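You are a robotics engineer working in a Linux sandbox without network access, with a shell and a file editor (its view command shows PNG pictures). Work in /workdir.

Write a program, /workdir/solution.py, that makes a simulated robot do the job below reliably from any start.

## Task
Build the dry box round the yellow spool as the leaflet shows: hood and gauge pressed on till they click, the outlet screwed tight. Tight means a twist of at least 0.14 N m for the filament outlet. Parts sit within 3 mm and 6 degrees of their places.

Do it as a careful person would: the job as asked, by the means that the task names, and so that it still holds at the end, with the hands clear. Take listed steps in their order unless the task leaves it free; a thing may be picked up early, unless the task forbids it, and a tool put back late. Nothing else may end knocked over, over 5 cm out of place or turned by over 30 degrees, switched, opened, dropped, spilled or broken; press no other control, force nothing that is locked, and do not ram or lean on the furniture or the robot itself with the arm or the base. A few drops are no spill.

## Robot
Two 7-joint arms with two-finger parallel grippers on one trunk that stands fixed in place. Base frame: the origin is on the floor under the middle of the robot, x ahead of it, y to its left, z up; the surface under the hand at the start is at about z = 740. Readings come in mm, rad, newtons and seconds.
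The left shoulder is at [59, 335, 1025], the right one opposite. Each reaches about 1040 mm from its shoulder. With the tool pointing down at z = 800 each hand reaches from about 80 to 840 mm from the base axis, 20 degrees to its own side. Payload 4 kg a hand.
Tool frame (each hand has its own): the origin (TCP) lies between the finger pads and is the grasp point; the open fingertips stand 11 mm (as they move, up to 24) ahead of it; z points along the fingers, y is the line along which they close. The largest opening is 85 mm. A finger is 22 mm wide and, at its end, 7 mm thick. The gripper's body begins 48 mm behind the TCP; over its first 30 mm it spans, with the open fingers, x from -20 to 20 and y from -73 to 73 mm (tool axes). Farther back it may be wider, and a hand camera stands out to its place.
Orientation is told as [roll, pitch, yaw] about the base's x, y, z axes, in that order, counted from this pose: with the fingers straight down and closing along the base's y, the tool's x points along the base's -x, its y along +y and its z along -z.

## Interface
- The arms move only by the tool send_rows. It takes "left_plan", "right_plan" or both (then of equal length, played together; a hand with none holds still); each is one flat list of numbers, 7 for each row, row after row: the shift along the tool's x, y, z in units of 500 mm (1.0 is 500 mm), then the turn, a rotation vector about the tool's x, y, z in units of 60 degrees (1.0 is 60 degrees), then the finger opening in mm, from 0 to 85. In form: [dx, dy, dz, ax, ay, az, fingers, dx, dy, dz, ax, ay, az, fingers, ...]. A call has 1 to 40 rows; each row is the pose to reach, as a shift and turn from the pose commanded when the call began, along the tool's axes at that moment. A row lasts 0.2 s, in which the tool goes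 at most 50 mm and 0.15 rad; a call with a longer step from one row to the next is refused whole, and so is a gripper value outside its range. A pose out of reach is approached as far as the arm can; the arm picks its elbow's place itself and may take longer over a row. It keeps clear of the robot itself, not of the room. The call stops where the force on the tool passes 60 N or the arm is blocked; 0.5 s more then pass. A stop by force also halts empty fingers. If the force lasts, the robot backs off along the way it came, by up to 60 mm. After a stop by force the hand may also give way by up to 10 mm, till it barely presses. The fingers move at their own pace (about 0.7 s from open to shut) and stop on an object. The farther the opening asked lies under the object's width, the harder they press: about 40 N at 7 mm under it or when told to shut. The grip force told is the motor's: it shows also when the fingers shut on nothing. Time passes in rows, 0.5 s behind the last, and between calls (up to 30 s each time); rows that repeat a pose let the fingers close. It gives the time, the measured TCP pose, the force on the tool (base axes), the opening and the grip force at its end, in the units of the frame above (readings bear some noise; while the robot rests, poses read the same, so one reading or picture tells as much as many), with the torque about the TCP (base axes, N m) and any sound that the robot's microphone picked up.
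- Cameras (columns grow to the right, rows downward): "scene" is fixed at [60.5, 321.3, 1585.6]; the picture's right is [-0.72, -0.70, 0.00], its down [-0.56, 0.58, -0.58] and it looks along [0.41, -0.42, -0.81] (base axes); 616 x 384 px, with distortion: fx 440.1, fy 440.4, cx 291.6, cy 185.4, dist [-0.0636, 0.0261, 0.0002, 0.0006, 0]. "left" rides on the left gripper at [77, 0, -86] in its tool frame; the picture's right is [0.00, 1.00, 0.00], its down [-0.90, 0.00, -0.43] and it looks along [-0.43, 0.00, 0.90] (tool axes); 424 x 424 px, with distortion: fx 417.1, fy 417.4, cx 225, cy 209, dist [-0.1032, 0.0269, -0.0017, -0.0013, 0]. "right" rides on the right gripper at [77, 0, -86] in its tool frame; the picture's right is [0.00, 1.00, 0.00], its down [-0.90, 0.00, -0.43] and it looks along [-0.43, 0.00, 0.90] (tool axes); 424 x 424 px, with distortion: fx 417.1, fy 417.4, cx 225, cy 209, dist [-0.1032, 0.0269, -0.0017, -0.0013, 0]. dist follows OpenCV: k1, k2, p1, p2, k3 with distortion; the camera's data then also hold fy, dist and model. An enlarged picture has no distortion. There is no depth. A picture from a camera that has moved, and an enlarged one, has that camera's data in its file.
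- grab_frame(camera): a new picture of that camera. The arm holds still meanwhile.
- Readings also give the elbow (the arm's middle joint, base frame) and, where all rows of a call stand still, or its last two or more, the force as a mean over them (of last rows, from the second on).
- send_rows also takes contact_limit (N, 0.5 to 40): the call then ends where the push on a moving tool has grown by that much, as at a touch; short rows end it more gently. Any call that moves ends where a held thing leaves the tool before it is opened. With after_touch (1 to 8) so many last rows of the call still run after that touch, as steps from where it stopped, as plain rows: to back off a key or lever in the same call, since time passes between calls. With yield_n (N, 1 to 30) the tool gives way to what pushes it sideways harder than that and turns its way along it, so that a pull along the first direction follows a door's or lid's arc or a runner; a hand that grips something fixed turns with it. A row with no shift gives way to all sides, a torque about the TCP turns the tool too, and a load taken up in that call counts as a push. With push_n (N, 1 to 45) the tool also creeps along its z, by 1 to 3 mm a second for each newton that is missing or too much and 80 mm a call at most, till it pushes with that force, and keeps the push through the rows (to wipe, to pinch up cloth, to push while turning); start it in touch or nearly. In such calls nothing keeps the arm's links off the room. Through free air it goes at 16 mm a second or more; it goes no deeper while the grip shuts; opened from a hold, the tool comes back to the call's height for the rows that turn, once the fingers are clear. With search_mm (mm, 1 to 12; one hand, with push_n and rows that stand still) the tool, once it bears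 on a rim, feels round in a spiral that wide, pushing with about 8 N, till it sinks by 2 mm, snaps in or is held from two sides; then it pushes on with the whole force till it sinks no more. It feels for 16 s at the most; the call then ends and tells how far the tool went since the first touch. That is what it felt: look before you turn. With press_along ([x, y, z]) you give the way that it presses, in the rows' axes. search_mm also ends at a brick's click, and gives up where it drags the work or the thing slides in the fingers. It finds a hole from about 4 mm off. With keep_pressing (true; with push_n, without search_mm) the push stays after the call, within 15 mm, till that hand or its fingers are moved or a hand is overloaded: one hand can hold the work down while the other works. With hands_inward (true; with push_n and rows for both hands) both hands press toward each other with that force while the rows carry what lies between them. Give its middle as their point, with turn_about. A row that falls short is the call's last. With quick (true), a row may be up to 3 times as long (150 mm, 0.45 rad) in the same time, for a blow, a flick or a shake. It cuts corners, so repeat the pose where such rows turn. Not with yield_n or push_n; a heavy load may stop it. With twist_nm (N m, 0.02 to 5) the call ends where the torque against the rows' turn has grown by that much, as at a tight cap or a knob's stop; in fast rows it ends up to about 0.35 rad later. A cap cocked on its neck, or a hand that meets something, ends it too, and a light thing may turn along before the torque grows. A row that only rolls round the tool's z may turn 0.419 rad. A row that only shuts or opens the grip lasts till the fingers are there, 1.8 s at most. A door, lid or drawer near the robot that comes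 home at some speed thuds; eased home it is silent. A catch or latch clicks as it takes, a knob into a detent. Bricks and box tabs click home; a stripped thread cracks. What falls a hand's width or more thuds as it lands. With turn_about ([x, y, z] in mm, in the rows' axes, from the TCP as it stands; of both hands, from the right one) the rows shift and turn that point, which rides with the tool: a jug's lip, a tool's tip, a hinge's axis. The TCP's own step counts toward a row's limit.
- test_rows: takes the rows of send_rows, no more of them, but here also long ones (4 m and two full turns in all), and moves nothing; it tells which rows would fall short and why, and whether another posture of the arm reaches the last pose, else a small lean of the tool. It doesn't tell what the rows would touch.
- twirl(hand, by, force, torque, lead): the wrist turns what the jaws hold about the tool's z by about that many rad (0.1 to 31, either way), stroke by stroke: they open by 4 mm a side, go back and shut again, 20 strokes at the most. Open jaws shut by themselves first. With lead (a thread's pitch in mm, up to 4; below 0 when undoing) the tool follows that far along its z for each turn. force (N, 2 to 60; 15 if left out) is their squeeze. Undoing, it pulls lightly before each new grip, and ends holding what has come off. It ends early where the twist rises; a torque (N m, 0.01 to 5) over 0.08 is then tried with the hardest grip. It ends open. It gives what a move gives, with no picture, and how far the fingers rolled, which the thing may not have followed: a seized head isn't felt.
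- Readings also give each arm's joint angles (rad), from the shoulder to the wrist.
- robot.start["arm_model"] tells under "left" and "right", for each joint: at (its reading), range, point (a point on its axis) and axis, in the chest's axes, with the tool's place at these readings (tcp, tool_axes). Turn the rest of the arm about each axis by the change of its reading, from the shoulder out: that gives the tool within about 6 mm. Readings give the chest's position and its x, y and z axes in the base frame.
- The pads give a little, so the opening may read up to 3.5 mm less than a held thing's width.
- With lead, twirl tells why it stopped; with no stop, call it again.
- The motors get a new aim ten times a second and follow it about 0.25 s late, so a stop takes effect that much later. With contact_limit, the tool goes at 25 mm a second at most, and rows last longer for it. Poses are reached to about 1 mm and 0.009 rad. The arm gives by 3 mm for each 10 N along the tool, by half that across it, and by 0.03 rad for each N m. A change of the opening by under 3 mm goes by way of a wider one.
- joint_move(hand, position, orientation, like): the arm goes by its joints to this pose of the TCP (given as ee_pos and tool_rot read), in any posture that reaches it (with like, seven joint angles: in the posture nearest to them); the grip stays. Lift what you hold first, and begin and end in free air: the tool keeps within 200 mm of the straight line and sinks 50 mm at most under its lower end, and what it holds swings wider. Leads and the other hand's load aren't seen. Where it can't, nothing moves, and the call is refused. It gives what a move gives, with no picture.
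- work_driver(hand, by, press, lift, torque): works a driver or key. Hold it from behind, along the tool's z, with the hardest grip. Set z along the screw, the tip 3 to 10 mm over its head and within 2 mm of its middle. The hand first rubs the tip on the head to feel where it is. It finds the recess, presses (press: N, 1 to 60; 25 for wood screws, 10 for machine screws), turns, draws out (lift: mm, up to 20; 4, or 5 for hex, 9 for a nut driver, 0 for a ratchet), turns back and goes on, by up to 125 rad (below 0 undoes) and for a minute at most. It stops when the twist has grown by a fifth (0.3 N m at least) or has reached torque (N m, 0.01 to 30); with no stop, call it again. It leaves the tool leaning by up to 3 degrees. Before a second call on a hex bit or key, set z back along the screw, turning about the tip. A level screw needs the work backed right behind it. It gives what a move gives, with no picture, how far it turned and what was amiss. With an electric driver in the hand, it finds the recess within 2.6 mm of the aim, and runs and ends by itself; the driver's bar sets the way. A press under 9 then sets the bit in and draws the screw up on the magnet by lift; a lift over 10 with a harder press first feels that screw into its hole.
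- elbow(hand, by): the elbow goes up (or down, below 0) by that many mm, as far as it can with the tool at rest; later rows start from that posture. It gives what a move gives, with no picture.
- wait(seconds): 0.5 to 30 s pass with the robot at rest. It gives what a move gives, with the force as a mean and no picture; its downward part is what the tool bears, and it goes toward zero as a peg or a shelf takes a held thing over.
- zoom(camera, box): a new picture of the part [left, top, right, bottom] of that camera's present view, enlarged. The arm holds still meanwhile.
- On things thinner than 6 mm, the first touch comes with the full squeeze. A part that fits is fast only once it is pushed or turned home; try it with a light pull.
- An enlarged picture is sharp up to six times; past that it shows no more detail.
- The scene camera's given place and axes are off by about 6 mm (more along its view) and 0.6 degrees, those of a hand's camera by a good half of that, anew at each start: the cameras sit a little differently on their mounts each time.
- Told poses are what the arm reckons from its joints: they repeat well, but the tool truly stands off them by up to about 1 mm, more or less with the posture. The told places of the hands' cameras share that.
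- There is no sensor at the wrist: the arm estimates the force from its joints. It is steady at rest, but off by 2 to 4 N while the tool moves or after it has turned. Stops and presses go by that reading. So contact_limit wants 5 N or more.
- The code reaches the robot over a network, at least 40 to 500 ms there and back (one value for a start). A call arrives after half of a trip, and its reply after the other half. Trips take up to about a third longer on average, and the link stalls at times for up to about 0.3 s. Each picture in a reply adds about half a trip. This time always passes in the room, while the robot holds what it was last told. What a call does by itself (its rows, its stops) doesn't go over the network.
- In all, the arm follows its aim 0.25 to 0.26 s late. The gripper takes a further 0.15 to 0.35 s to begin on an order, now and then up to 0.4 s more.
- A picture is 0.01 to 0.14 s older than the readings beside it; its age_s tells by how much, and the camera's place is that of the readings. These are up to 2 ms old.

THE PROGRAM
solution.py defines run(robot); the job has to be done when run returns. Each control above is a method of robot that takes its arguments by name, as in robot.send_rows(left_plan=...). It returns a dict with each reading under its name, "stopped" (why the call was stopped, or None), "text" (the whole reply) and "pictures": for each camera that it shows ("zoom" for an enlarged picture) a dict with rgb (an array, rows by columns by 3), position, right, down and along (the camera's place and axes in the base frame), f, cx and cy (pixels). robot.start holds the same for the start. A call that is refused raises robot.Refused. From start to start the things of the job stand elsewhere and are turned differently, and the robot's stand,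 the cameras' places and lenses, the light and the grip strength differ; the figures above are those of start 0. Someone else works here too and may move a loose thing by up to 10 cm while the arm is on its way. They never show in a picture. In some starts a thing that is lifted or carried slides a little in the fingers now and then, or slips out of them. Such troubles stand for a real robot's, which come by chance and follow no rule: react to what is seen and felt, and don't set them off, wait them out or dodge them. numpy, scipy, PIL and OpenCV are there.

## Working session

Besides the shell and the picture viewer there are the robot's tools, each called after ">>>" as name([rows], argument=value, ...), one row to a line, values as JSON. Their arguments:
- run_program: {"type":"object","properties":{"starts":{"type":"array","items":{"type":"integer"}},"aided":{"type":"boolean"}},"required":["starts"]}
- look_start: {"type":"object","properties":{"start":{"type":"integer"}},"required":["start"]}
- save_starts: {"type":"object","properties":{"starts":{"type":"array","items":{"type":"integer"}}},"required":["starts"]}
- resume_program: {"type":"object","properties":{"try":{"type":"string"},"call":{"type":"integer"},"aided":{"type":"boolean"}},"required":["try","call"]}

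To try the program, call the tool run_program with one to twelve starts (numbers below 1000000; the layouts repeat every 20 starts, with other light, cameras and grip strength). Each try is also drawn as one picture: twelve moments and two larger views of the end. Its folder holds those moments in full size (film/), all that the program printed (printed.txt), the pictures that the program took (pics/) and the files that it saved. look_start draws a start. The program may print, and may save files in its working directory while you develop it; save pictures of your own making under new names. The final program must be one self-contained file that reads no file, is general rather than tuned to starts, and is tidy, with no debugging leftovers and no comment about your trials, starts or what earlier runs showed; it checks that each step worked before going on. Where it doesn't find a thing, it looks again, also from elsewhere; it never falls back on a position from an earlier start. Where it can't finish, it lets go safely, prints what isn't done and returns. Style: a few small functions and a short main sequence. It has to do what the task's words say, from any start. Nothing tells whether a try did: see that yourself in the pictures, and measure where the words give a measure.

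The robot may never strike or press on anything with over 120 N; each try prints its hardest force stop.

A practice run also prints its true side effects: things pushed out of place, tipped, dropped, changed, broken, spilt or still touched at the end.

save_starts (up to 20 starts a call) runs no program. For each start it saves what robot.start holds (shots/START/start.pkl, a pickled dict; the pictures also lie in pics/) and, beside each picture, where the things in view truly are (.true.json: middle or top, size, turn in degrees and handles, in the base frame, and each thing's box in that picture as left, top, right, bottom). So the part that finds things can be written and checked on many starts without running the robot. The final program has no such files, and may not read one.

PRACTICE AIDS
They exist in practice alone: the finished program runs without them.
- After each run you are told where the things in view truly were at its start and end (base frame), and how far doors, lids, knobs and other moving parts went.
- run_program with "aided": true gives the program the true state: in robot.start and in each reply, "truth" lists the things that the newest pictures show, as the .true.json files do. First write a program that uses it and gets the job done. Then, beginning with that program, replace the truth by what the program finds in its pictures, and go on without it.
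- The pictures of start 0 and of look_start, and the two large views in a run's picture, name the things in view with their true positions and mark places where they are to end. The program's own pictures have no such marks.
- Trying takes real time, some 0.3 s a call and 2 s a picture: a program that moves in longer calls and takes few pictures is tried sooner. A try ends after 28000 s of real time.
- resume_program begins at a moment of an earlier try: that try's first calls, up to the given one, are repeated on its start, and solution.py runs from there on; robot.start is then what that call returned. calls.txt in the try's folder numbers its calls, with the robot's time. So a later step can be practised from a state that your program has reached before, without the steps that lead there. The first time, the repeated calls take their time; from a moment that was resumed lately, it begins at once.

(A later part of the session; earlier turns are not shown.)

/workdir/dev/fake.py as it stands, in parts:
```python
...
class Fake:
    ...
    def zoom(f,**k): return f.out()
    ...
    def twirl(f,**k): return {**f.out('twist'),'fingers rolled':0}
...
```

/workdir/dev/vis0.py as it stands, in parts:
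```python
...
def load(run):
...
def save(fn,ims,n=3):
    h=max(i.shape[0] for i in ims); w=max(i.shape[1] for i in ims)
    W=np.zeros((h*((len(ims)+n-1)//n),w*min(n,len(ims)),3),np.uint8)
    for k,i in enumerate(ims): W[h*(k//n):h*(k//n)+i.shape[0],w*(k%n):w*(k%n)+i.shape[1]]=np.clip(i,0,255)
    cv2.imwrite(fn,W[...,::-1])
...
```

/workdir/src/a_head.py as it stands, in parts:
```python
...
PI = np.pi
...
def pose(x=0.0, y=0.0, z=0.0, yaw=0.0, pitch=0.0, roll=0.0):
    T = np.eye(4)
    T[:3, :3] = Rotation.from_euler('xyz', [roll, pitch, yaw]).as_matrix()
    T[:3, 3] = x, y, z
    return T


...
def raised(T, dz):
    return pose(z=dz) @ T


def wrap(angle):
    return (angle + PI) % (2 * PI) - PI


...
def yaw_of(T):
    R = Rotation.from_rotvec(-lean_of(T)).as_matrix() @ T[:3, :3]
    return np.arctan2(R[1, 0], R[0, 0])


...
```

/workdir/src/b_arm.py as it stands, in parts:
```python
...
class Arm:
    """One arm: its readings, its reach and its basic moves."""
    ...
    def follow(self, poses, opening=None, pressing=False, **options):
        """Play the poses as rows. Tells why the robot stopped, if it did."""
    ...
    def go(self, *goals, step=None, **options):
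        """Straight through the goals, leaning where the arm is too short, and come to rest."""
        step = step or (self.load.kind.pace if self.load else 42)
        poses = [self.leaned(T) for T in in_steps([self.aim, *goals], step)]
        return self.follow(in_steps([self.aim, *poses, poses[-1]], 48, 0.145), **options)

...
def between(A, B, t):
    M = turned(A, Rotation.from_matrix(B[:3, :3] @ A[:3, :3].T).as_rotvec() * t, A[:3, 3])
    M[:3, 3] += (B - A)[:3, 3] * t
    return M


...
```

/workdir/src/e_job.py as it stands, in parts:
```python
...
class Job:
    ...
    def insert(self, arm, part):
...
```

```bash
cd /workdir/runs; for s in 5 6; do echo == $s; grep -v "  held\|out of reach" 026_start$s/log.txt | cut -c1-230 | tail -n +12; done; for s in 4 8 9 11 14; do echo == $s; grep -v "out of reach" 026_start$s/log.txt | grep -B1 "SLID\|left the\|MOVED\|shifted\|thud" | cut -c1-200 ; done; echo; grep -v "out of reach" 026_start14/log.txt | tail -22 | cut -c1-200
```

```text
== 5
PICK spool left [578. 247. 875.] twist 2.78 lean 0.0 cost 23 True t 166.0
  lower spool left proud 0.4 F 2.01 lag [-0.   0.   4.2] [] stretch 665
SEATED spool [-0.  0. 32.] [] t 204.3
PICK hood right [ 638. -316.  942.] twist 1.97 lean 0.0 cost 43 True t 220.7
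      165 send_rows ['heard: snap'] 254.7 [587.5, -33.5, 952.7]
  lower hood right proud 0.2 F 1.87 lag [-0.2  0.6  1.2] ['snap'] stretch 651
SEATED hood [-0.  0. 10.] ['snap'] t 260.5
PICK gauge right [ 362. -270.  771.] twist 3.21 lean 0.0 cost 32 True t 268.0
      197 send_rows ['heard: snap'] 301.8 [596.0, 19.3, 952.5]
  lower gauge right proud -0.5 F 0.57 lag [-0.1 -0.1  0.9] ['snap'] stretch 682
SEATED gauge [-49.6   0.2 171.5] ['snap'] t 307.6
PICK outlet right [ 434. -300.  772.] twist 3.32 lean 0.0 cost 3 True t 315.2
  lower outlet right proud 0.2 F 5.69 lag [-0.7  0.2  3. ] [] stretch 624
      232 twirl ['heard: pop', 'fingers rolled: 6.632', 'stopped: it has come off its thread and is still held'] 382.5 [577.3, -83.9, 957.4]
== 6
  lower spool left proud 0.1 F 3.03 lag [0.8 0.3 3.6] [] stretch 577
SEATED spool [-0.6  1.3 32. ] [] t 246.3
PICK hood right [ 366. -141.  942.] twist 4.11 lean 0.0 cost 1 True t 261.1
  lower hood right proud 8.7 F 3.18 lag [ 0.8 -0.4  2.2] [] stretch 612
      177 send_rows ['heard: snap'] 312.2 [506.0, 9.6, 952.7]
  lower hood right proud 0.2 F 6.17 lag [-0.8  1.6  3.2] ['snap'] stretch 608
SEATED hood [ 0. -0. 10.] ['snap'] t 319.4
PICK gauge right [274. -70. 771.] twist 4.35 lean 0.0 cost 0 True t 326.9
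      209 send_rows ['heard: snap'] 362.1 [488.9, 60.8, 952.4]
  lower gauge right proud -0.6 F 2.42 lag [0.2 0.3 1. ] ['snap'] stretch 625
SEATED gauge [-49.6   0.2 171.5] ['snap'] t 368.2
PICK outlet right [ 453. -189.  772.] twist 4.89 lean 0.0 cost 2 True t 375.6
  lower outlet right proud -0.2 F 7.55 lag [0.3 0.5 4. ] [] stretch 599
      245 twirl ['heard: pop', 'fingers rolled: 10.297', 'stopped: it has come off its thread and is still held'] 464.3 [522.6, -38.5, 957.8]
== 4
  held pod w 43.9 [ 0.8 -0.1  0.3] 0 z 786 t 44.2
   MOVED pod [378.0, -250.0, 765.0] [368.0, -50.0, 749.0] 150.0 0 seen at far 69.8
--
  held hood w 16.1 [-0.4 -0.   0.8] 0 z 959 t 237.0
      163 send_rows ['heard: thud'] 244.1 [545.1, -114.3, 1127.0]
== 8
  held pod w 43.7 [-0.9 -0.8 -0.4] 0 z 786 t 66.7
      44 send_rows ['stopped in row 16 (left hand): the held thing left the tool; the commanded pose is now the measured one'] 70.8 [588.1, 1.2, 855.7]
== 9
  held roller w 19.8 [-0.5 -0.3 -0.6] 90 z 789 t 110.1
      71 send_rows ['stopped in row 12 (right hand): the held thing left the tool; the commanded pose is now the measured one'] 113.4 [395.5, -9.0, 862.4]
== 11
  held roller w 19.9 [ 0.2  0.8 -1.5] 90 z 788 t 159.3
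   SLID roller [ 0.2  0.8 -1.5] 90
  held roller w 19.9 [-0.9  0.6  1.7] 90 z 865 t 166.7
   SLID roller [-0.9  0.6  1.7] 90
  held roller w 19.9 [-1.   1.2 -1.3] 90 z 828 t 169.6
   SLID roller [-1.   1.2 -1.3] 90
--
  held gauge w 44.8 [-1.2 -0.6  0.7] 1 z 787 t 324.2
      180 send_rows ['heard: thud'] 330.1 [548.2, -56.0, 932.4]
== 14
  held roller w 20.1 [-0.3 -0.3 -1.6] 90 z 789 t 119.1
   SLID roller [-0.3 -0.3 -1.6] 90
--
  held roller w 20.1 [-0.9  0.7 -1.4] 90 z 828 t 181.0
   SLID roller [-0.9  0.7 -1.4] 90
--
  held roller w 20.1 [-0.2  0.5  2.9] 74 z 864 t 196.5
   SLID roller [-0.2  0.5  2.9] 74

  lower pod left proud 0.4 F -0.26 lag [ 0.1 -0.5  4. ] [] stretch 487
SEATED pod [ 0.  0. 10.] [] t 93.1
PICK roller right [332. 149. 772.] twist 5.19 lean 0.0 cost 2 True t 111.2
  held roller w 20.1 [-0.3 -0.3 -1.6] 90 z 789 t 119.1
   SLID roller [-0.3 -0.3 -1.6] 90
  held roller w 20.1 [ 0.1  0.3 -0. ] 89 z 865 t 124.6
  held roller w 20.1 [-0.1 -0.2  0.5] 89 z 829 t 127.1
  lower roller right proud -1.0 F 3.84 lag [-0.   0.5  3.5] [] stretch 579
SEATED roller [-42.    0.5  21. ] [] t 147.4
PICK roller left [330. 306. 772.] twist 0.7 lean 0.0 cost 67 True t 163.2
  held roller w 20.1 [-0.4 -0.5 -1.3] 90 z 788 t 171.2
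  held roller w 20.1 [-0.5  0.1 -1.2] 90 z 863 t 178.5
  held roller w 20.1 [-0.9  0.7 -1.4] 90 z 828 t 181.0
   SLID roller [-0.9  0.7 -1.4] 90
  lower roller left proud 5.6 F 11.0 lag [ 0.9 -1.2  5.9] [] stretch 515
  held roller w 20.1 [-0.2  0.5  2.9] 74 z 864 t 196.5
   SLID roller [-0.2  0.5  2.9] 74
  held roller w 20.1 [0.3 0.4 1. ] 73 z 826 t 198.9
  lower roller left proud 8.5 F -0.04 lag [ 0.6 -0.1  3. ] [] stretch 513
  held roller w 20.1 [-0.3  0.6 -0. ] 73 z 862 t 209.7
  held roller w 20.1 [-0.7  0.1  0.6] 73 z 827 t 212.1
  lower roller left proud 8.8 F 3.22 lag [0.8 0.1 3.4] [] stretch 514
```

```bash
cd /workdir/runs; tail -n 18 026_start5/calls.txt | tr '\n' ';'; echo; tail -n 14 026_start6/calls.txt | tr '\n' ';'; echo; cat ../dev/lib0.py | head -70
```

```text
217 331.7 s send_rows;218 331.9 s zoom;219 333.4 s send_rows;220 334.5 s send_rows;221 335.9 s send_rows;222 337.4 s send_rows;223 338.9 s send_rows;224 340.3 s send_rows;225 341.7 s send_rows;226 343.2 s send_rows;227 344.6 s send_rows;228 347.9 s send_rows;229 348.9 s send_rows;230 350.4 s send_rows;231 351.5 s send_rows;232 382.5 s twirl;233 383.9 s send_rows;234 385.5 s send_rows;
234 398.3 s send_rows;235 399.8 s send_rows;236 401.4 s send_rows;237 402.9 s send_rows;238 404.5 s send_rows;239 406.1 s send_rows;240 407.6 s send_rows;241 411.0 s send_rows;242 412.2 s send_rows;243 413.7 s send_rows;244 414.9 s send_rows;245 464.3 s twirl;246 466.1 s send_rows;247 467.7 s send_rows;
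import numpy as np, time, pickle
from scipy.spatial.transform import Rotation as Rot
DOWN=np.diag([-1.,1,-1])
def tool(yaw,pitch=0,roll=0): return Rot.from_euler('xyz',[roll,pitch,yaw]).as_matrix()@DOWN
class R:
    def __init__(s,robot):
        s.r=robot; s.st=dict(robot.start); s.grip={h:(85. if s.st.get(h+"_gripper_force",0)<3 else 0.) for h in("left","right")}; s.log=[]
    def call(s,name,**k):
        t=time.time()
        o=getattr(s.r,name)(**k); s.st.update(o); s.last=o
        s.log.append((name,{a:b for a,b in k.items() if 'plan' not in a},{a:b for a,b in o.items()}))
        return o
    def pose(s,h):
        r=s.st[h+'_tool_rot']; return np.array(s.st[h+'_ee_pos']),tool(r[2],r[1],r[0])
    def rows(s,h,p,Rm,grip=None,step=40,n=None,turn=None):
        p0,R0=s.pose(h)
        d=R0.T@(np.array(p,float)-p0); rv=Rot.from_matrix(R0.T@Rm).as_rotvec()
        if turn is not None and abs(-rv[2]-turn)>np.pi: rv=rv*(1-2*np.pi/np.linalg.norm(rv))
        n=n or max(1,int(np.ceil(max(np.linalg.norm(d)/step,np.linalg.norm(rv)/.14))))
        if grip is not None: s.grip[h]=grip
        return [float(x) for i in range(1,n+1) for x in [*(d*i/n/500),*(rv*i/n/(np.pi/3)),s.grip[h]]]
    def go(s,h,p,Rm,grip=None,step=40,hold=0,turn=None,n=None,**k):
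        rows=s.rows(h,p,Rm,grip,step,n,turn); rows+=rows[-7:]*hold
        o=s.call('send_rows',**{h+'_plan':rows},**k); s.show(h,p); return o
    def show(s,h,p=None):
        o=s.st
        print(len(s.log),h[0],'p',o[h+'_ee_pos'],'e',None if p is None else np.round(np.array(o[h+'_ee_pos'])-p,1),'F',o[h+'_contact_force'],'w',o[h+'_gripper_width'],o[h+'_gripper_force'],[l for l in s.last['text'].split('\n') if not l.startswith(('time','left_','right_','chest','stops so')) and 'joints allow' not in l])
    def zoom(s,cam,pt,mm):
        c=s.call('grab_frame',camera=cam)['pictures'][cam] if False else None
        p,Rm=s.pose(cam); C=p+Rm@[77,0,-86]; A=np.array([[0,1,0],[-.9026,0,-.4304],[-.4304,0,.9026]])@Rm.T
        q=A@(np.array(pt)-C); u=q[:2]/q[2]; u=u*(1-.1*(u@u))*417+[218,210]; r=max(mm/q[2]*417,36)
        r=min(r,211); u=np.clip(u,r,423-r)
        return s.call('zoom',camera=cam,box=[int(u[0]-r),int(u[1]-r),int(u[0]+r),int(u[1]+r)])['pictures']['zoom']
    def thing(s,name,k=0):
        return [t for t in s.truth if t['name']==name][k]
    def save(s,fn='log.pkl'): pickle.dump(s.log,open(fn,'wb'))
SIDE={'left':1,'right':-1}
def wrap(a): return (a+np.pi)%(2*np.pi)-np.pi
def azim(h,p): return np.arctan2(p[1]-330*SIDE[h],p[0]-60)
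def goy(s,h,p,yaw,pitch=0,**k):
    """go, turning the way joint 7 allows"""
    p0,R0=s.pose(h); y0=s.st[h+'_tool_rot'][2]
    psi0=np.pi-SIDE[h]*s.st[h+'_joint angles'][6]
    psi0=psi0+wrap((y0-azim(h,p0))-psi0)
    psi1=(yaw-azim(h,p))%(2*np.pi)
    turn=psi1-psi0+azim(h,p)-azim(h,p0)
    pitch0=s.st[h+'_tool_rot'][1]; roll0=s.st[h+'_tool_rot'][0]
    n=int(np.ceil(max(np.linalg.norm(np.array(p)-p0)/k.pop('step',40),(abs(turn)+abs(pitch-pitch0))/.14,1)))
    if k.get('grip') is not None: s.grip[h]=k['grip']
    k.pop('grip',None)
    P=[(p0+(np.array(p)-p0)*i/n, tool(y0+turn*i/n,pitch0+(pitch-pitch0)*i/n,roll0*(1-i/n))) for i in range(1,n+1)]
    P+=[P[-1]]*k.pop('hold',0)
    for j in range(0,len(P),40):
        p0,R0=s.pose(h)
        rows=[float(x) for q,M in P[j:j+40] for x in [*(R0.T@(q-p0)/500),*(Rot.from_matrix(R0.T@M).as_rotvec()/(np.pi/3)),s.grip[h]]]
        o=s.call('send_rows',**{h+'_plan':rows},**k)
    s.show(h,p); return o
R.goy=goy
def home(s,h,p,yaw):
    az=azim(h,p); psi=(yaw-az)%(2*np.pi)
    try:
        o=s.call('joint_move',hand=h,position=[float(x) for x in p],orientation=[0,0,float(wrap(yaw))],like=[float(x) for x in [-SIDE[h]*az,.3,0,1.4,0,1.4,SIDE[h]*(np.pi-psi)]])
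        s.show(h,p)
    except s.r.Refused as e: print('REFUSED',e)
R.home=home
def szoom(s,pt,mm):
    if not hasattr(s,'scam'): s.scam=s.call('grab_frame',camera='scene')['pictures']['scene']
    c=s.scam; q=np.array([c['right'],c['down'],c['along']])@(np.array(pt)-c['position'])
    u=q[:2]/q[2]; u=u*(1+c['dist'][0]*(u@u))*c['f']+[c['cx'],c['cy']]; r=mm/q[2]*c['f']
    box=[max(0,u[0]-r*1.6),max(0,u[1]-r),min(615,u[0]+r*1.6),min(383,u[1]+r)]
```

```bash
cd /workdir; cat > dev/x_head.py <<'E'

np.set_printoptions(precision=2, suppress=True, linewidth=200)
def show(arm, tag, ref=None):
    o = arm.last; d = (inv(ref if ref is not None else arm.aim) @ arm.T)
    print(tag, 'dev', d[:3, 3], 'rot', Rotation.from_matrix(d[:3, :3]).as_rotvec() * 100, 'F', arm.T[:3, :3].T @ o[arm.name + '_contact_force'], 'M', arm.T[:3, :3].T @ o[arm.name + '_wrist_torque'], 'w', arm.width, o[arm.name + '_gripper_force'],
          [l[:70] for l in o['text'].split('\n') if not l.startswith(('time', 'left_', 'right_', 'chest', 'stops so', 'strokes')) and 'joints allow' not in l])
_read = Arm.read
def read(self, r): self.last = r; return _read(self, r)
Arm.read = read
def truth(robot, hand, *names):
    o = robot.zoom(camera=hand, box=[0, 0, 424, 424]); print('   ', [(t['name'][-6:], t['centre'], t['yaw'], t['tilt']) for t in o['truth'] if any(n in t['name'] for n in names)])
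E
cat > dev/x1.py <<'E'
def run(robot):
    arm = Arm(robot, 'right'); arm.opening = 36; H = arm.T; show(arm, 'start')
    for i in range(7):
        arm.read(robot.twirl(hand='right', by=1.5, force=4.0, torque=0.18, lead=1.5)); show(arm, f'twirl {i}', H)
        if 'pop' in arm.heard: break
    truth(robot, 'right', 'hood', 'outlet', 'base')
E
cat src/a_head.py src/b_arm.py dev/x_head.py dev/x1.py > solution.py
```

```text
(no output)
```

>>> resume_program(try="026_start5", call=231, aided=true)

```text
start 5: the program ran to its end; ended at 452 s after 8 calls; force stops 0; side effects: none; picture: runs/028_start5/film.png
truly, at the start (base frame, mm): dry box base middle [588.0, -30.0, 760.0], turned 81.0 degrees; spool roller middle [355.0, 73.0, 753.0], turned -125.0 degrees; spool roller middle [469.0, 128.0, 753.0], turned -65.0 degrees; desiccant pod middle [451.0, 36.0, 749.0], turned -152.0 degrees; small filament spool middle [578.0, 247.0, 817.0], turned -30.0 degrees; dry box hood middle [640.0, -320.0, 840.0], turned 114.0 degrees; humidity gauge middle [362.0, -270.0, 749.0], turned 61.0 degrees; filament outlet middle [434.0, -300.0, 754.0], turned 166.0 degrees; spool chock middle [578.0, 247.0, 753.0], turned -30.0 degrees; outlet stand middle [325.0, -30.0, 747.0], turned -90.0 degrees; red motor lead middle [449.0, -450.0, 743.0]; dry box leaflet middle [800.0, 41.0, 873.0], turned -82.0 degrees; red plug middle [325.0, -424.0, 746.0], turned 90.0 degrees
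truly, at the end (base frame, mm): dry box base middle [587.0, -31.0, 760.0], turned 81.0 degrees; spool roller middle [581.0, -73.0, 774.0], turned -99.0 degrees; spool roller middle [594.0, 11.0, 774.0], turned 81.0 degrees; desiccant pod middle [588.0, -31.0, 759.0], turned -116.0 degrees; small filament spool middle [587.0, -31.0, 842.0], turned -99.0 degrees; dry box hood middle [587.0, -31.0, 850.0], turned -99.0 degrees; humidity gauge middle [595.0, 19.0, 931.0], turned 93.0 degrees; filament outlet middle [578.0, -84.0, 938.0], turned -55.0 degrees; dry box leaflet middle [800.0, 41.0, 873.0], turned -82.0 degrees; outlet stand middle [325.0, -30.0, 747.0], turned -90.0 degrees; spool chock middle [578.0, 247.0, 753.0], turned -30.0 degrees; red motor lead middle [449.0, -450.0, 743.0]
start dev [0. 0. 0.] rot [-0.  0. -0.] F [ 0.98 -0.35 -0.  ] M [ 0.1   0.17 -0.02] w 36.5 0.1 []
twirl 0 dev [ 0.06  0.08 -0.3 ] rot [  -0.3    -0.3  -149.92] F [ 0.53  1.25 -0.9 ] M [-0.19  0.2  -0.05] w 38.4 0.0 ['fingers rolled: 1.501']
twirl 1 dev [ 0.08 -0.06 -0.6 ] rot [   0.     -0.56 -299.62] F [ 0.36 -0.63 -0.1 ] M [-0.08  0.23 -0.21] w 38.4 0.1 ['fingers rolled: 1.501']
twirl 2 dev [ 0.21 -0.9  -0.6 ] rot [   0.23   -0.9  -240.32] F [-0.73  0.05 -0.  ] M [-0.06  0.15 -0.14] w 38.4 0.0 ['fingers rolled: 1.501']
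twirl 3 dev [ 0.3 -0.1 -0.6] rot [   0.2    -1.92 -285.81] F [ 0.05 -0.73 -0.49] M [-0.04  0.27 -0.27] w 38.4 0.1 ['fingers rolled: 1.501']
twirl 4 dev [ 0.08 -0.06 -0.9 ] rot [  0.12   2.13 297.49] F [ 0.58 -1.52  0.12] M [-0.13  0.33 -0.18] w 38.4 0.1 ['fingers rolled: 1.501']
twirl 5 dev [ 0.26 -0.32 -0.5 ] rot [  -1.39   -1.86 -271.3 ] F [ 0.52 -0.51  0.3 ] M [-0.08  0.31 -0.17] w 38.4 0.1 ['fingers rolled: 1.501']
twirl 6 dev [ 0.46 -0.22 -0.8 ] rot [  0.95   1.71 311.4 ] F [ 0.19 -0.25 -0.1 ] M [-0.2   0.29 -0.23] w 38.4 0.0 ['fingers rolled: 1.501']
    [('x base', [587.0, -31.0, 760.0], 81.0, 0), ('x hood', [587.0, -31.0, 850.0], -99.0, 0), ('outlet', [578.0, -84.0, 938.0], -55.0, 0), (' stand', [325.0, -30.0, 747.0], -90.0, 0)]
```

```bash
cd /workdir; cat > dev/x2.py <<'E'
def run(robot):
    arm = Arm(robot, 'right'); arm.opening = 36; H = arm.T
    R = pose(yaw=np.radians(-99))[:3, :3]
    def rep(tag):
        o = arm.last; print(tag, 'pos', R.T @ (arm.T - H)[:3, 3], 'lag', R.T @ (arm.T - arm.aim)[:3, 3], 'rot', R.T @ Rotation.from_matrix(arm.T[:3, :3] @ arm.aim[:3, :3].T).as_rotvec() * 100, 'F', R.T @ o['right_mean force'], 'M', R.T @ o['right_wrist_torque'], arm.width, o['right_gripper_force'], arm.heard)
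        if 'pop' in arm.heard: raise Trouble
    def to(T, tag, op=None): arm.follow([between(arm.aim, T, k) for k in (.3, .6, 1, 1, 1, 1)], op, pressing=True); rep(tag)
    try:
        to(H, 'open', 36); to(H, 'shut', 0); to(H, 'shut', 0)
        for name, d in (('y', [0, 1, 0]), ('-y', [0, -1, 0]), ('x', [1, 0, 0]), ('-x', [-1, 0, 0]), ('-z', [0, 0, -2]), ('z', [0, 0, 1])):
            for k in (1, 2, 3): to(pose(*(R @ d * k)) @ H, f'{name}{k}')
            to(H, 'back')
    except Trouble: pass
E
cat src/a_head.py src/b_arm.py dev/x_head.py dev/x2.py > solution.py
```

```text
(no output)
```

>>> resume_program(try="026_start5", call=231, aided=true)

```text
start 5: the program ran to its end; ended at 402 s after 27 calls; force stops 0; side effects: db outlet is still touched; picture: runs/029_start5/film.png
truly, at the start (base frame, mm): dry box base middle [588.0, -30.0, 760.0], turned 81.0 degrees; spool roller middle [355.0, 73.0, 753.0], turned -125.0 degrees; spool roller middle [469.0, 128.0, 753.0], turned -65.0 degrees; desiccant pod middle [451.0, 36.0, 749.0], turned -152.0 degrees; small filament spool middle [578.0, 247.0, 817.0], turned -30.0 degrees; dry box hood middle [640.0, -320.0, 840.0], turned 114.0 degrees; humidity gauge middle [362.0, -270.0, 749.0], turned 61.0 degrees; filament outlet middle [434.0, -300.0, 754.0], turned 166.0 degrees; spool chock middle [578.0, 247.0, 753.0], turned -30.0 degrees; outlet stand middle [325.0, -30.0, 747.0], turned -90.0 degrees; red motor lead middle [449.0, -450.0, 743.0]; dry box leaflet middle [800.0, 41.0, 873.0], turned -82.0 degrees; red plug middle [325.0, -424.0, 746.0], turned 90.0 degrees
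truly, at the end (base frame, mm): dry box base middle [589.0, -31.0, 760.0], turned 80.0 degrees; spool roller middle [582.0, -73.0, 774.0], turned -100.0 degrees; spool roller middle [597.0, 10.0, 774.0], turned 80.0 degrees; desiccant pod middle [589.0, -31.0, 759.0], turned -116.0 degrees; small filament spool middle [589.0, -31.0, 842.0], turned -100.0 degrees; dry box hood middle [589.0, -31.0, 850.0], turned -100.0 degrees; humidity gauge middle [597.0, 18.0, 931.0], turned 92.0 degrees; filament outlet middle [579.0, -84.0, 941.0], turned -176.0 degrees; dry box leaflet middle [800.0, 41.0, 873.0], turned -82.0 degrees; outlet stand middle [325.0, -30.0, 747.0], turned -90.0 degrees; spool chock middle [578.0, 247.0, 753.0], turned -30.0 degrees; red motor lead middle [449.0, -450.0, 743.0]
0.01] 25.6 43.8 []
-y2 pos [-0.19 -1.35  0.1 ] lag [-0.19  0.65  0.1 ] rot [-0.    0.71  0.  ] F [2.43 2.09 2.5 ] M [ 0.08  0.48 -0.05] 25.6 44.1 []
-y3 pos [-0.18 -2.05  0.4 ] lag [-0.18  0.95  0.4 ] rot [0.14 0.71 0.  ] F [2.04 2.07 2.36] M [ 0.08  0.33 -0.01] 25.6 43.7 []
back pos [-0.1  -0.62  0.3 ] lag [-0.1  -0.62  0.3 ] rot [-0.5   0.78 -0.  ] F [2.54 0.85 2.87] M [-0.08  0.45 -0.01] 25.6 44.0 []
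x1 pos [ 0.02 -0.1   0.2 ] lag [-0.98 -0.1   0.2 ] rot [-0.64  0.92  0.2 ] F [-0.99  0.18 -0.07] M [-0.04  0.41 -0.07] 25.6 43.8 []
x2 pos [ 0.71  0.01 -0.1 ] lag [-1.29  0.01 -0.1 ] rot [-0.36  1.06  0.1 ] F [-3.08  0.32 -0.3 ] M [-0.16  0.32  0.02] 25.6 44.1 []
x3 pos [ 1.22 -0.01 -0.1 ] lag [-1.78 -0.01 -0.1 ] rot [-0.36  1.06  0.1 ] F [-3.25  0.23 -0.01] M [-0.13  0.29 -0.07] 25.6 43.5 []
back pos [0.97 0.26 0.  ] lag [0.97 0.26 0.  ] rot [-0.35  0.64 -0.1 ] F [ 2.68 -0.44  0.3 ] M [-0.13  0.35 -0.12] 25.6 43.5 []
-x1 pos [0.13 0.43 0.4 ] lag [1.13 0.43 0.4 ] rot [-0.5   0.49  0.1 ] F [ 4.85 -0.78  1.96] M [-0.23  0.19 -0.04] 25.6 43.4 []
-x2 pos [-0.63  0.81  0.6 ] lag [1.37 0.81 0.6 ] rot [-0.35  0.35  0.1 ] F [ 4.65 -0.77  1.87] M [-0.19  0.1  -0.03] 25.6 44.1 []
-x3 pos [-0.93  0.76  0.8 ] lag [2.07 0.76 0.8 ] rot [-0.28  0.28 -0.1 ] F [5.12 0.   1.9 ] M [-0.03  0.15  0.04] 25.6 43.9 []
back pos [-0.01  0.71  0.2 ] lag [-0.01  0.71  0.2 ] rot [-0.35  0.64 -0.  ] F [ 4.63 -1.05  1.09] M [-0.06  0.3  -0.01] 25.6 43.8 []
-z1 pos [ 0.3   0.66 -0.1 ] lag [0.3  0.66 1.9 ] rot [-0.35  0.64 -0.  ] F [ 3.97 -0.85  3.17] M [-0.02  0.3  -0.09] 25.6 44.1 []
-z2 pos [ 0.3   0.66 -0.2 ] lag [0.3  0.66 3.8 ] rot [-0.21  0.78  0.  ] F [ 4.27 -0.94  5.55] M [-0.03  0.17 -0.09] 25.6 43.7 []
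-z3 pos [ 0.3   0.66 -0.2 ] lag [0.3  0.66 5.8 ] rot [-0.07  0.64  0.  ] F [ 3.88 -0.26  8.17] M [-0.18  0.07  0.02] 25.6 43.6 []
back pos [ 0.22  0.54 -0.1 ] lag [ 0.22  0.54 -0.1 ] rot [-0.21  0.78  0.  ] F [ 2.54  0.05 -0.21] M [ 0.02  0.37 -0.02] 25.6 44.0 []
z1 pos [-0.16  0.38  0.  ] lag [-0.16  0.38 -1.  ] rot [-0.64  0.64  0.1 ] F [ 3.08 -0.14 -0.21] M [-0.2   0.27  0.05] 25.6 43.7 []
z2 pos [-0.41  0.04  0.2 ] lag [-0.41  0.04 -1.8 ] rot [-0.5   0.49 -0.  ] F [ 0.6   0.19 -3.04] M [-0.1   0.25 -0.12] 25.6 44.0 []
z3 pos [-0.61  0.    0.4 ] lag [-0.61  0.   -2.6 ] rot [-0.5   0.49 -0.  ] F [ 0.58 -0.24 -4.47] M [-0.23  0.38 -0.01] 25.6 44.4 []
back pos [ 0.22  0.54 -0.2 ] lag [ 0.22  0.54 -0.2 ] rot [-0.5   0.78  0.1 ] F [1.98 0.23 0.26] M [-0.19  0.25 -0.07] 25.6 44.8 []
```

```bash
cd /workdir; cat > dev/x3.py <<'E'
def run(robot):
    arm = Arm(robot, 'right'); arm.opening = 36; H = arm.T
    S = raised(H, 750 + 211.5 - H[2, 3]) @ pose(yaw=PI / 2)
    for i in range(16):
        arm.go(S)
        r = arm.read(robot.twirl(hand='right', by=1.5, force=8.0, torque=0.18, lead=1.5)); arm.aim = arm.T; arm.opening = 38
        print(i, r['time'], r['fingers rolled'], round(wrap(yaw_of(arm.T) - yaw_of(S)), 2), r['stopped'], arm.heard)
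        if 'pop' in arm.heard or r['fingers rolled'] < 0.3: break
    truth(robot, 'right', 'hood', 'outlet', 'base')
    for z in (211.5, 209, 206, 203):
        arm.go(raised(S, z - 211.5)); arm.go(raised(S, z - 211.5) @ pose(yaw=PI / 2)); show(arm, z); truth(robot, 'right', 'hood')
E
cat src/a_head.py src/b_arm.py dev/x_head.py dev/x3.py > solution.py
```

```text
(no output)
```

>>> resume_program(try="026_start5", call=231, aided=true)

```text
start 5: the program ran to its end; ended at 529 s after 39 calls; force stops 0; side effects: none; picture: runs/030_start5/film.png
truly, at the start (base frame, mm): dry box base middle [588.0, -30.0, 760.0], turned 81.0 degrees; spool roller middle [355.0, 73.0, 753.0], turned -125.0 degrees; spool roller middle [469.0, 128.0, 753.0], turned -65.0 degrees; desiccant pod middle [451.0, 36.0, 749.0], turned -152.0 degrees; small filament spool middle [578.0, 247.0, 817.0], turned -30.0 degrees; dry box hood middle [640.0, -320.0, 840.0], turned 114.0 degrees; humidity gauge middle [362.0, -270.0, 749.0], turned 61.0 degrees; filament outlet middle [434.0, -300.0, 754.0], turned 166.0 degrees; spool chock middle [578.0, 247.0, 753.0], turned -30.0 degrees; outlet stand middle [325.0, -30.0, 747.0], turned -90.0 degrees; red motor lead middle [449.0, -450.0, 743.0]; dry box leaflet middle [800.0, 41.0, 873.0], turned -82.0 degrees; red plug middle [325.0, -424.0, 746.0], turned 90.0 degrees
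truly, at the end (base frame, mm): dry box base middle [587.0, -31.0, 760.0], turned 81.0 degrees; spool roller middle [581.0, -73.0, 774.0], turned -99.0 degrees; spool roller middle [595.0, 11.0, 774.0], turned 81.0 degrees; desiccant pod middle [588.0, -31.0, 759.0], turned -116.0 degrees; small filament spool middle [589.0, -31.0, 842.0], turned -99.0 degrees; dry box hood middle [587.0, -31.0, 851.0], turned -99.0 degrees; humidity gauge middle [595.0, 19.0, 932.0], turned 92.0 degrees; filament outlet middle [578.0, -84.0, 937.0], turned -80.0 degrees; dry box leaflet middle [800.0, 41.0, 873.0], turned -82.0 degrees; outlet stand middle [325.0, -30.0, 747.0], turned -90.0 degrees; spool chock middle [578.0, 247.0, 753.0], turned -30.0 degrees; red motor lead middle [449.0, -450.0, 743.0]
0 362.7 1.501 -1.5 None []
1 373.5 1.501 -1.49 None []
2 384.6 1.501 -1.5 None []
3 395.7 1.501 -1.5 None []
4 406.7 1.501 -1.5 None []
5 417.6 1.501 -1.51 None []
6 428.6 1.501 -1.49 None []
7 439.6 1.501 -1.5 None []
8 450.4 1.501 -1.5 None []
9 462.0 1.501 -1.5 None []
10 473.1 1.501 -1.5 None []
11 489.3 0.541 -0.15 the twist at the wrist rose to the torque asked for []
12 502.3 0.035 -0.04 the twist at the wrist rose to the torque asked for []
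    [('x base', [588.0, -31.0, 760.0], 81.0, 0), ('x hood', [588.0, -31.0, 850.0], -99.0, 0), ('outlet', [579.0, -84.0, 936.0], -80.0, 0), (' stand', [325.0, -30.0, 747.0], -90.0, 0)]
211.5 dev [-0.14 -0.27  0.25] rot [-0.   -0.    0.02] F [ 1.3  -1.44 -0.6 ] M [-0.12  0.58 -0.5 ] w 38.4 0.0 []
    [('x hood', [587.0, -31.0, 850.0], -100.0, 0)]
209 dev [-0.03 -0.04 -0.05] rot [ 0.1  -0.1  -0.13] F [ 0.89 -2.01 -0.9 ] M [-0.19  0.31 -0.5 ] w 38.4 0.0 []
    [('x hood', [587.0, -31.0, 851.0], -99.0, 0)]
206 dev [-0.07 -0.26 -0.3 ] rot [ 0.1  -0.1   0.02] F [ 1.01 -1.85 -0.9 ] M [-0.26  0.47 -0.36] w 38.4 0.0 []
    [('x hood', [587.0, -31.0, 851.0], -99.0, 0)]
203 dev [-0.13  0.16 -0.1 ] rot [-0.15  0.   -0.13] F [ 1.23 -1.88 -0.21] M [-0.21  0.53 -0.59] w 38.4 0.1 []
    [('x hood', [587.0, -31.0, 851.0], -99.0, 0)]
```

```bash
cd /workdir; cat > dev/show.py <<'E'
import sys,pickle,glob,numpy as np,cv2
sys.path.insert(0,'/workdir/dev')
from vis0 import save
def data(pat):
    for f in sorted(glob.glob(f'/workdir/runs/{pat}/data.pkl')):
        for i,d in enumerate(pickle.load(open(f,'rb'))): d['run']=f.split('/')[-2]; d['i']=i; yield d
if __name__=='__main__':
    pat,cond,n,step=sys.argv[1],sys.argv[2],int(sys.argv[3]),int(sys.argv[4]); size=int(sys.argv[5]) if len(sys.argv)>5 else 320
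    D=[d for d in data(pat) if eval(cond,d)][::step][:n]; ims=[]
    for d in D:
        im=cv2.resize(d['pic']['rgb'],(size,size),interpolation=cv2.INTER_AREA).copy(); cv2.putText(im,f"{d['run'][9:]}:{d['i']} {d['tag']} {d['name']}",(2,12),0,.4,(0,255,0)); ims.append(im)
    save('/tmp/m.png',ims,1280//size)
E
python dev/show.py '02[456]*' "tag=='survey'" 12 5
```

```text
(no output)
```

View /tmp/m.png

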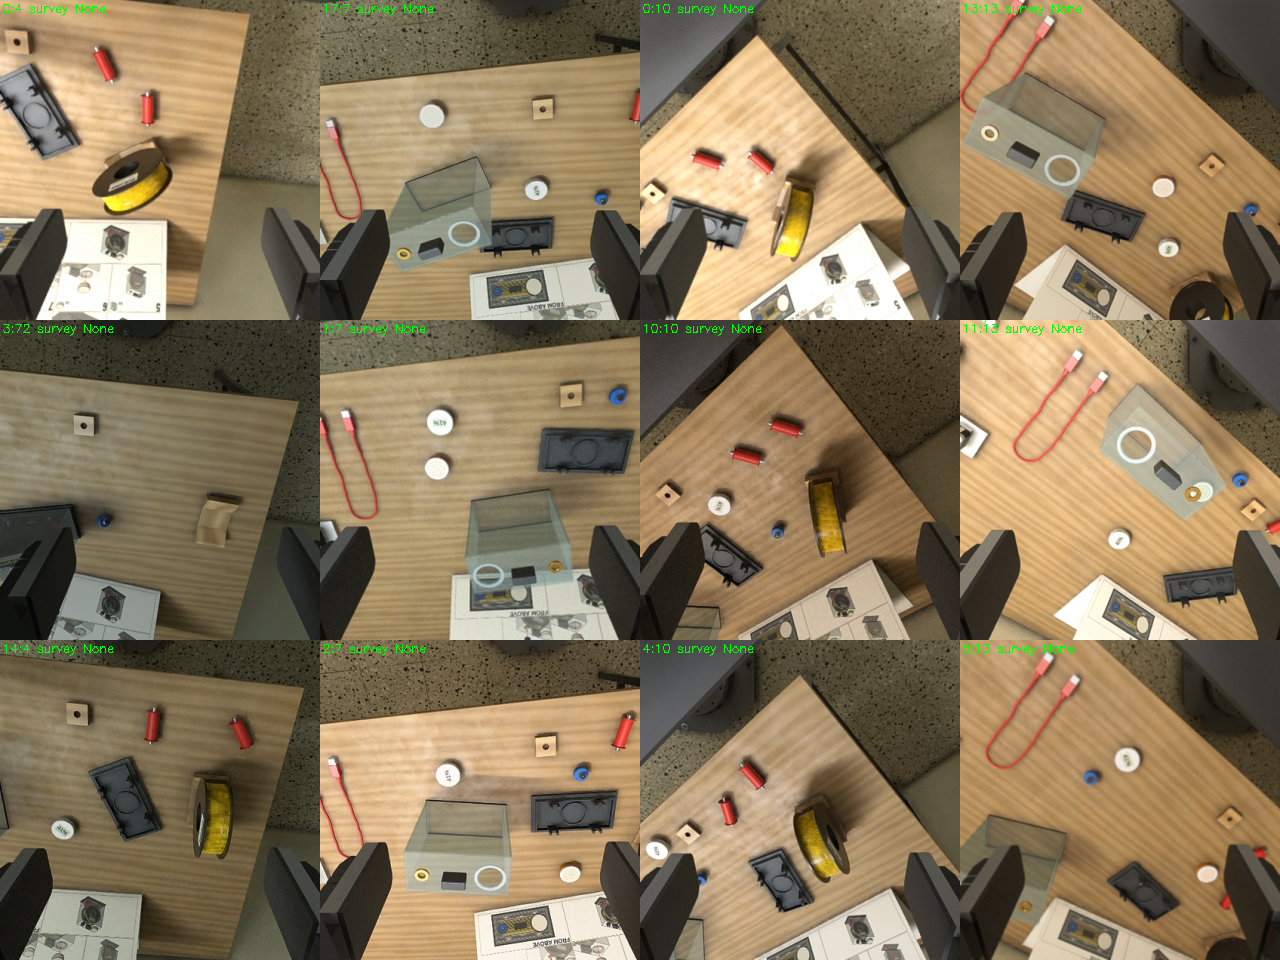

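```bash
cd /workdir; python dev/show.py '02[456]*' "tag=='near' and not load" 30 2 213; cp /tmp/m.png /tmp/m1.png;  python dev/show.py '02[456]*' "load and tag!='held'" 30 2 213; cp /tmp/m.png /tmp/m2.png; python dev/show.py '02[456]*' "tag=='held'" 30 6 213
```

```text
(no output)
```

View /tmp/m1.png

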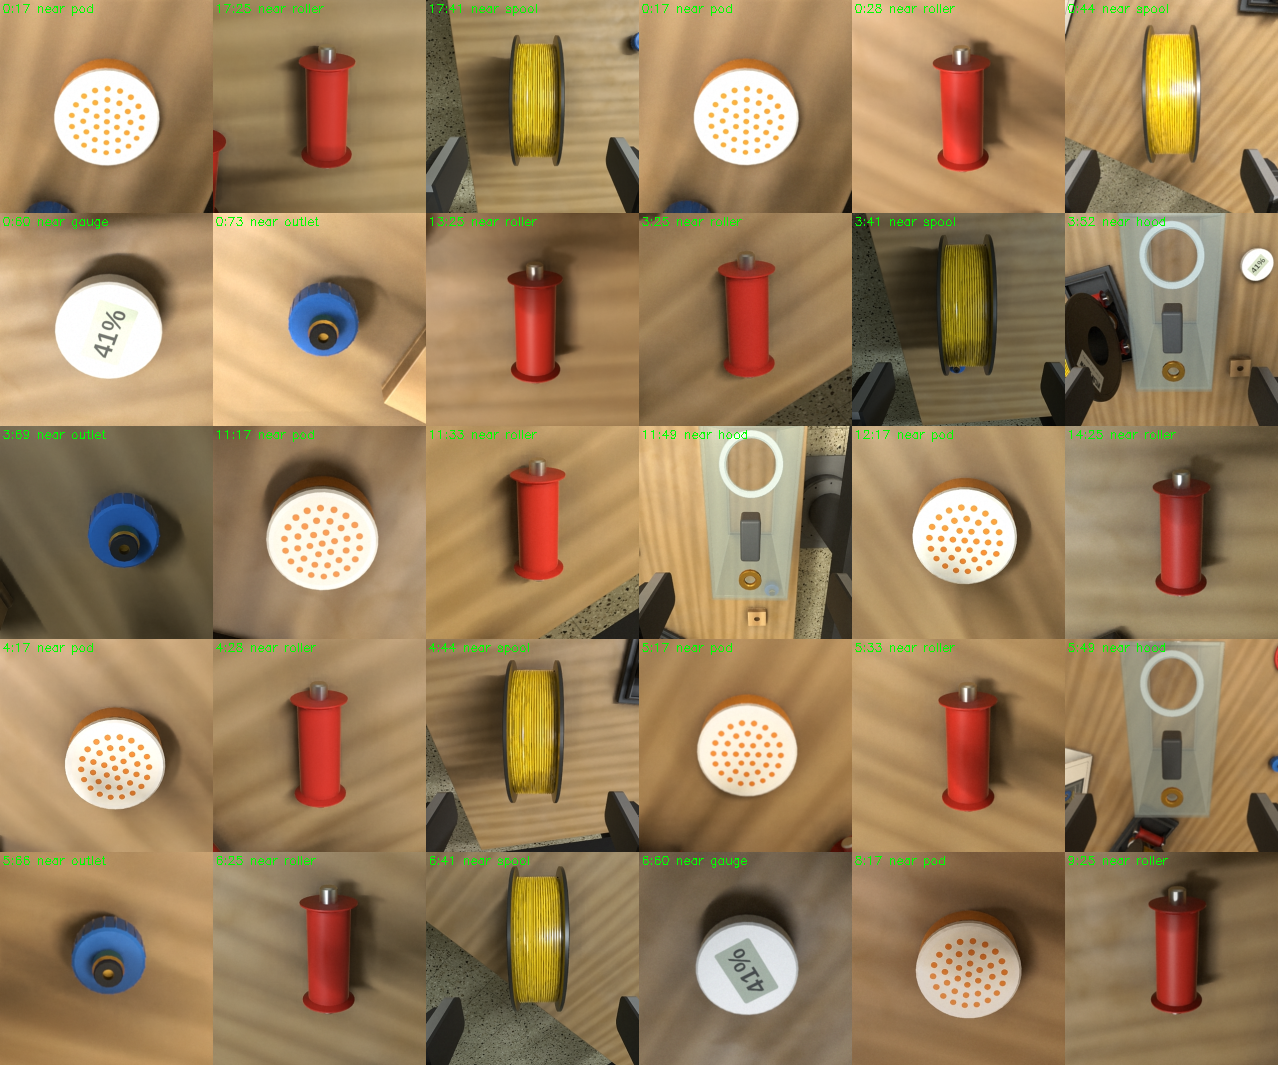

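View /tmp/m2.png

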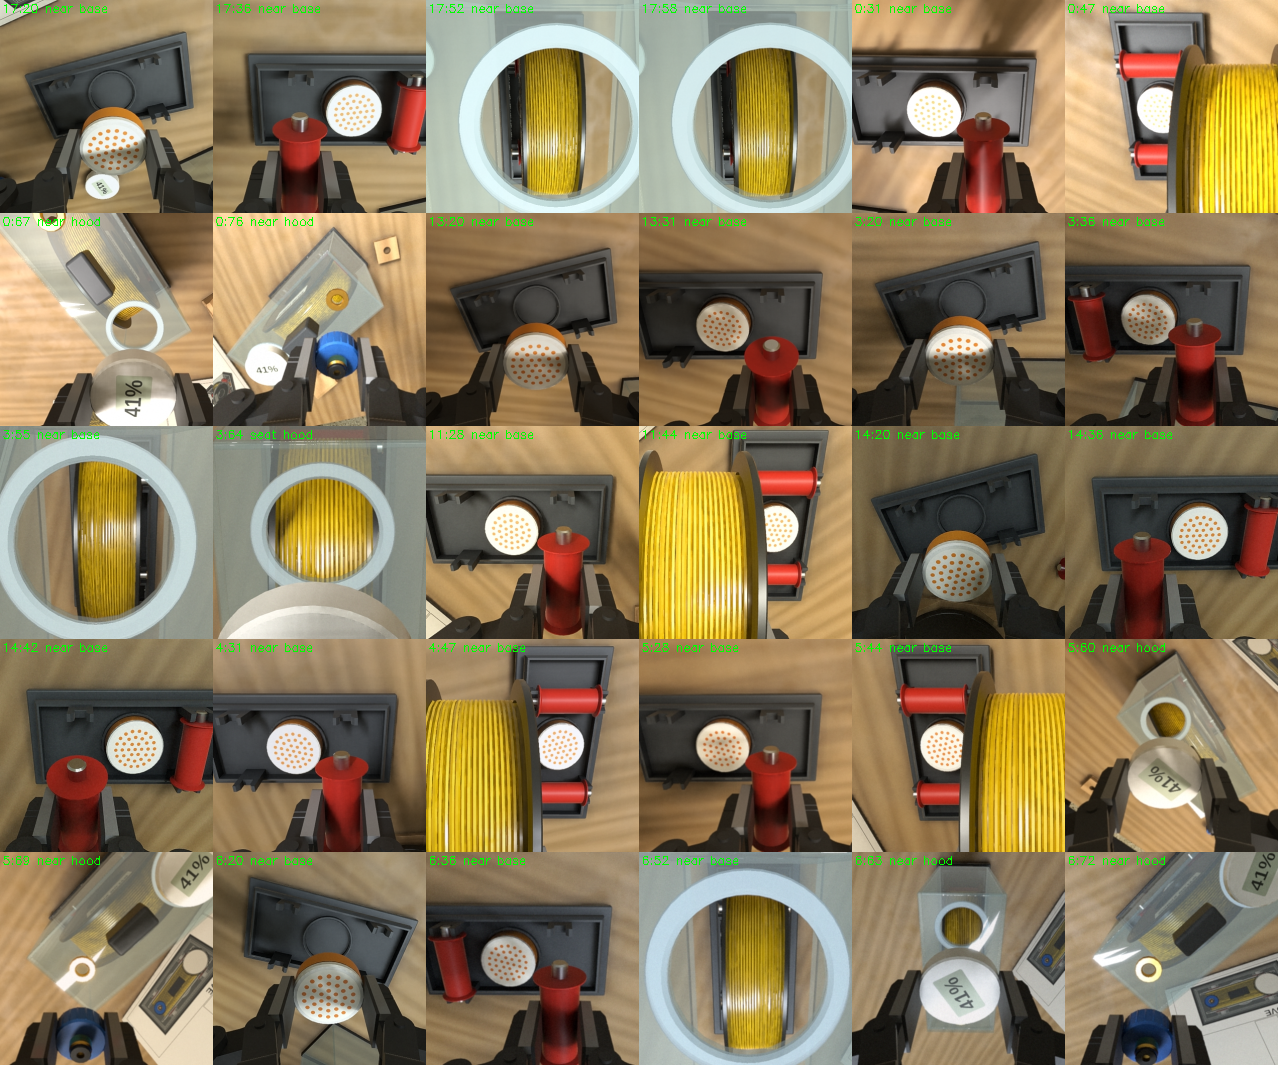

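View /tmp/m.png

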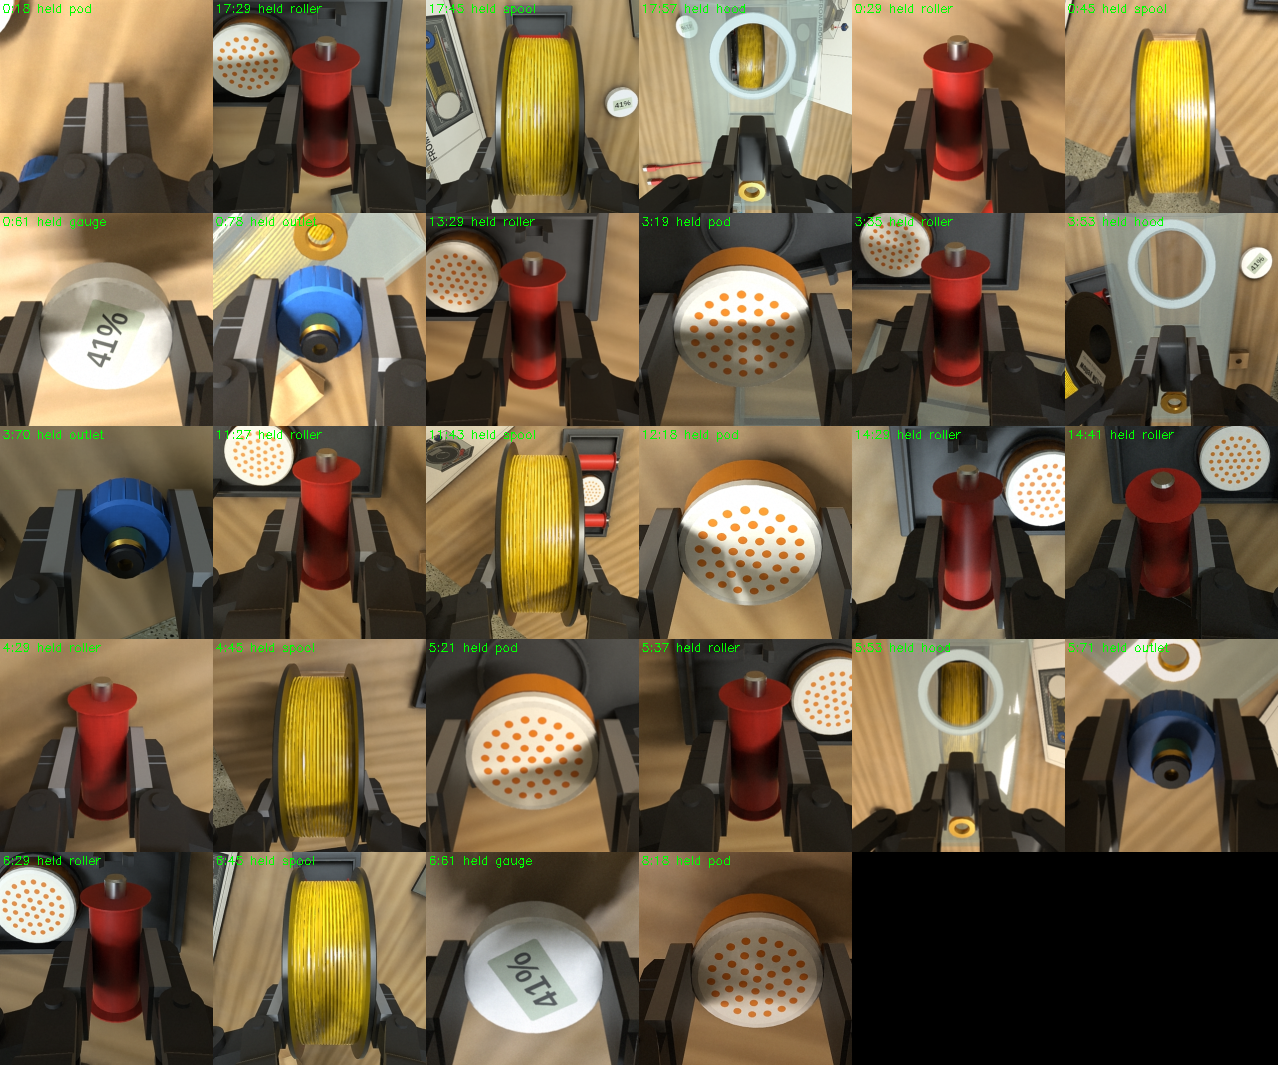

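```bash
cd /workdir; cat dev/t6.py; python dev/show.py '02[456]*' "tag=='fingers'" 24 7 213
```

```text
exec(open('t2.py').read().split("def res(x")[0].replace('print(','(' ))
E=[Rot.from_matrix(v.R@v.tool[1].T).as_rotvec()*1000 for v in V.values() if v.tool]; print('world rot diff',np.mean(E,0),np.std(E,0))
def dark(rgb):
    b=gaussian_filter(rgb,(.6,.6,0)); return -(b[...,0]-.5*b[...,2])
fs=[V[k] for k in (8,9,10,17,18,19,22,23,24,31,32,33,36,37,38)]
def pad(sg,hw,tip,r,yin,th,ra):
    a=np.linspace(0,np.pi/2,7)
    prof=[(s*(hw-r+r*np.cos(t)),tip-ra+ra*np.sin(t)) for s in(-1,1) for t in a]+[(-hw,-22),(hw,-22)]
    return np.array([[x,sg*y,z] for x,z in prof for y in(yin,yin+th)])
def setup(x):
    for v in vs+fs: v.set(x[:6])
def model(x,v): return [(pad(sg,*x[6:12])@v.R.T+v.p,1) for sg in(-1,1)]
def prior(x):
    o=[(v.project(pat[i]*x[15]+x[12:15])-d).mean(0)*3 for v,d,i in zip(vs,D,idx)]
    o+=[(v.project(pat[i]*x[15]+x[12:15]).std(0)-d.std(0))*10 for v,d,i in zip(vs,D,idx)]
    return np.r_[np.concatenate(o),(x[14]-758)*30]*3
x=gfit(fs,model,np.r_[-.3,-6,2,.1,.2,.5,11,11,5,42.6,6.5,5,377,-250,758,.968],dark,radii=(14,8,5,3,3,3),setup=setup,prior=prior)
print(x); setup(x); pickle.dump(x,open('/tmp/xf.pkl','wb'))
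for k in (8,17,22,31,36):
    v=V[k]
    y=gfit([v],lambda y,v:model(x,v),x[:6],dark,radii=(3,3),verbose=False,setup=lambda y:v.set(np.r_[y[:3],x[3:5],y[5]]),prior=lambda y:y[3:5]-x[3:5]); print(y-x[:6])
setup(x)
save('/tmp/m.png',[draw(v,[m[0] for m in model(x,v)],gamma=.6,scale=1) for v in fs[3:6]],3)
```

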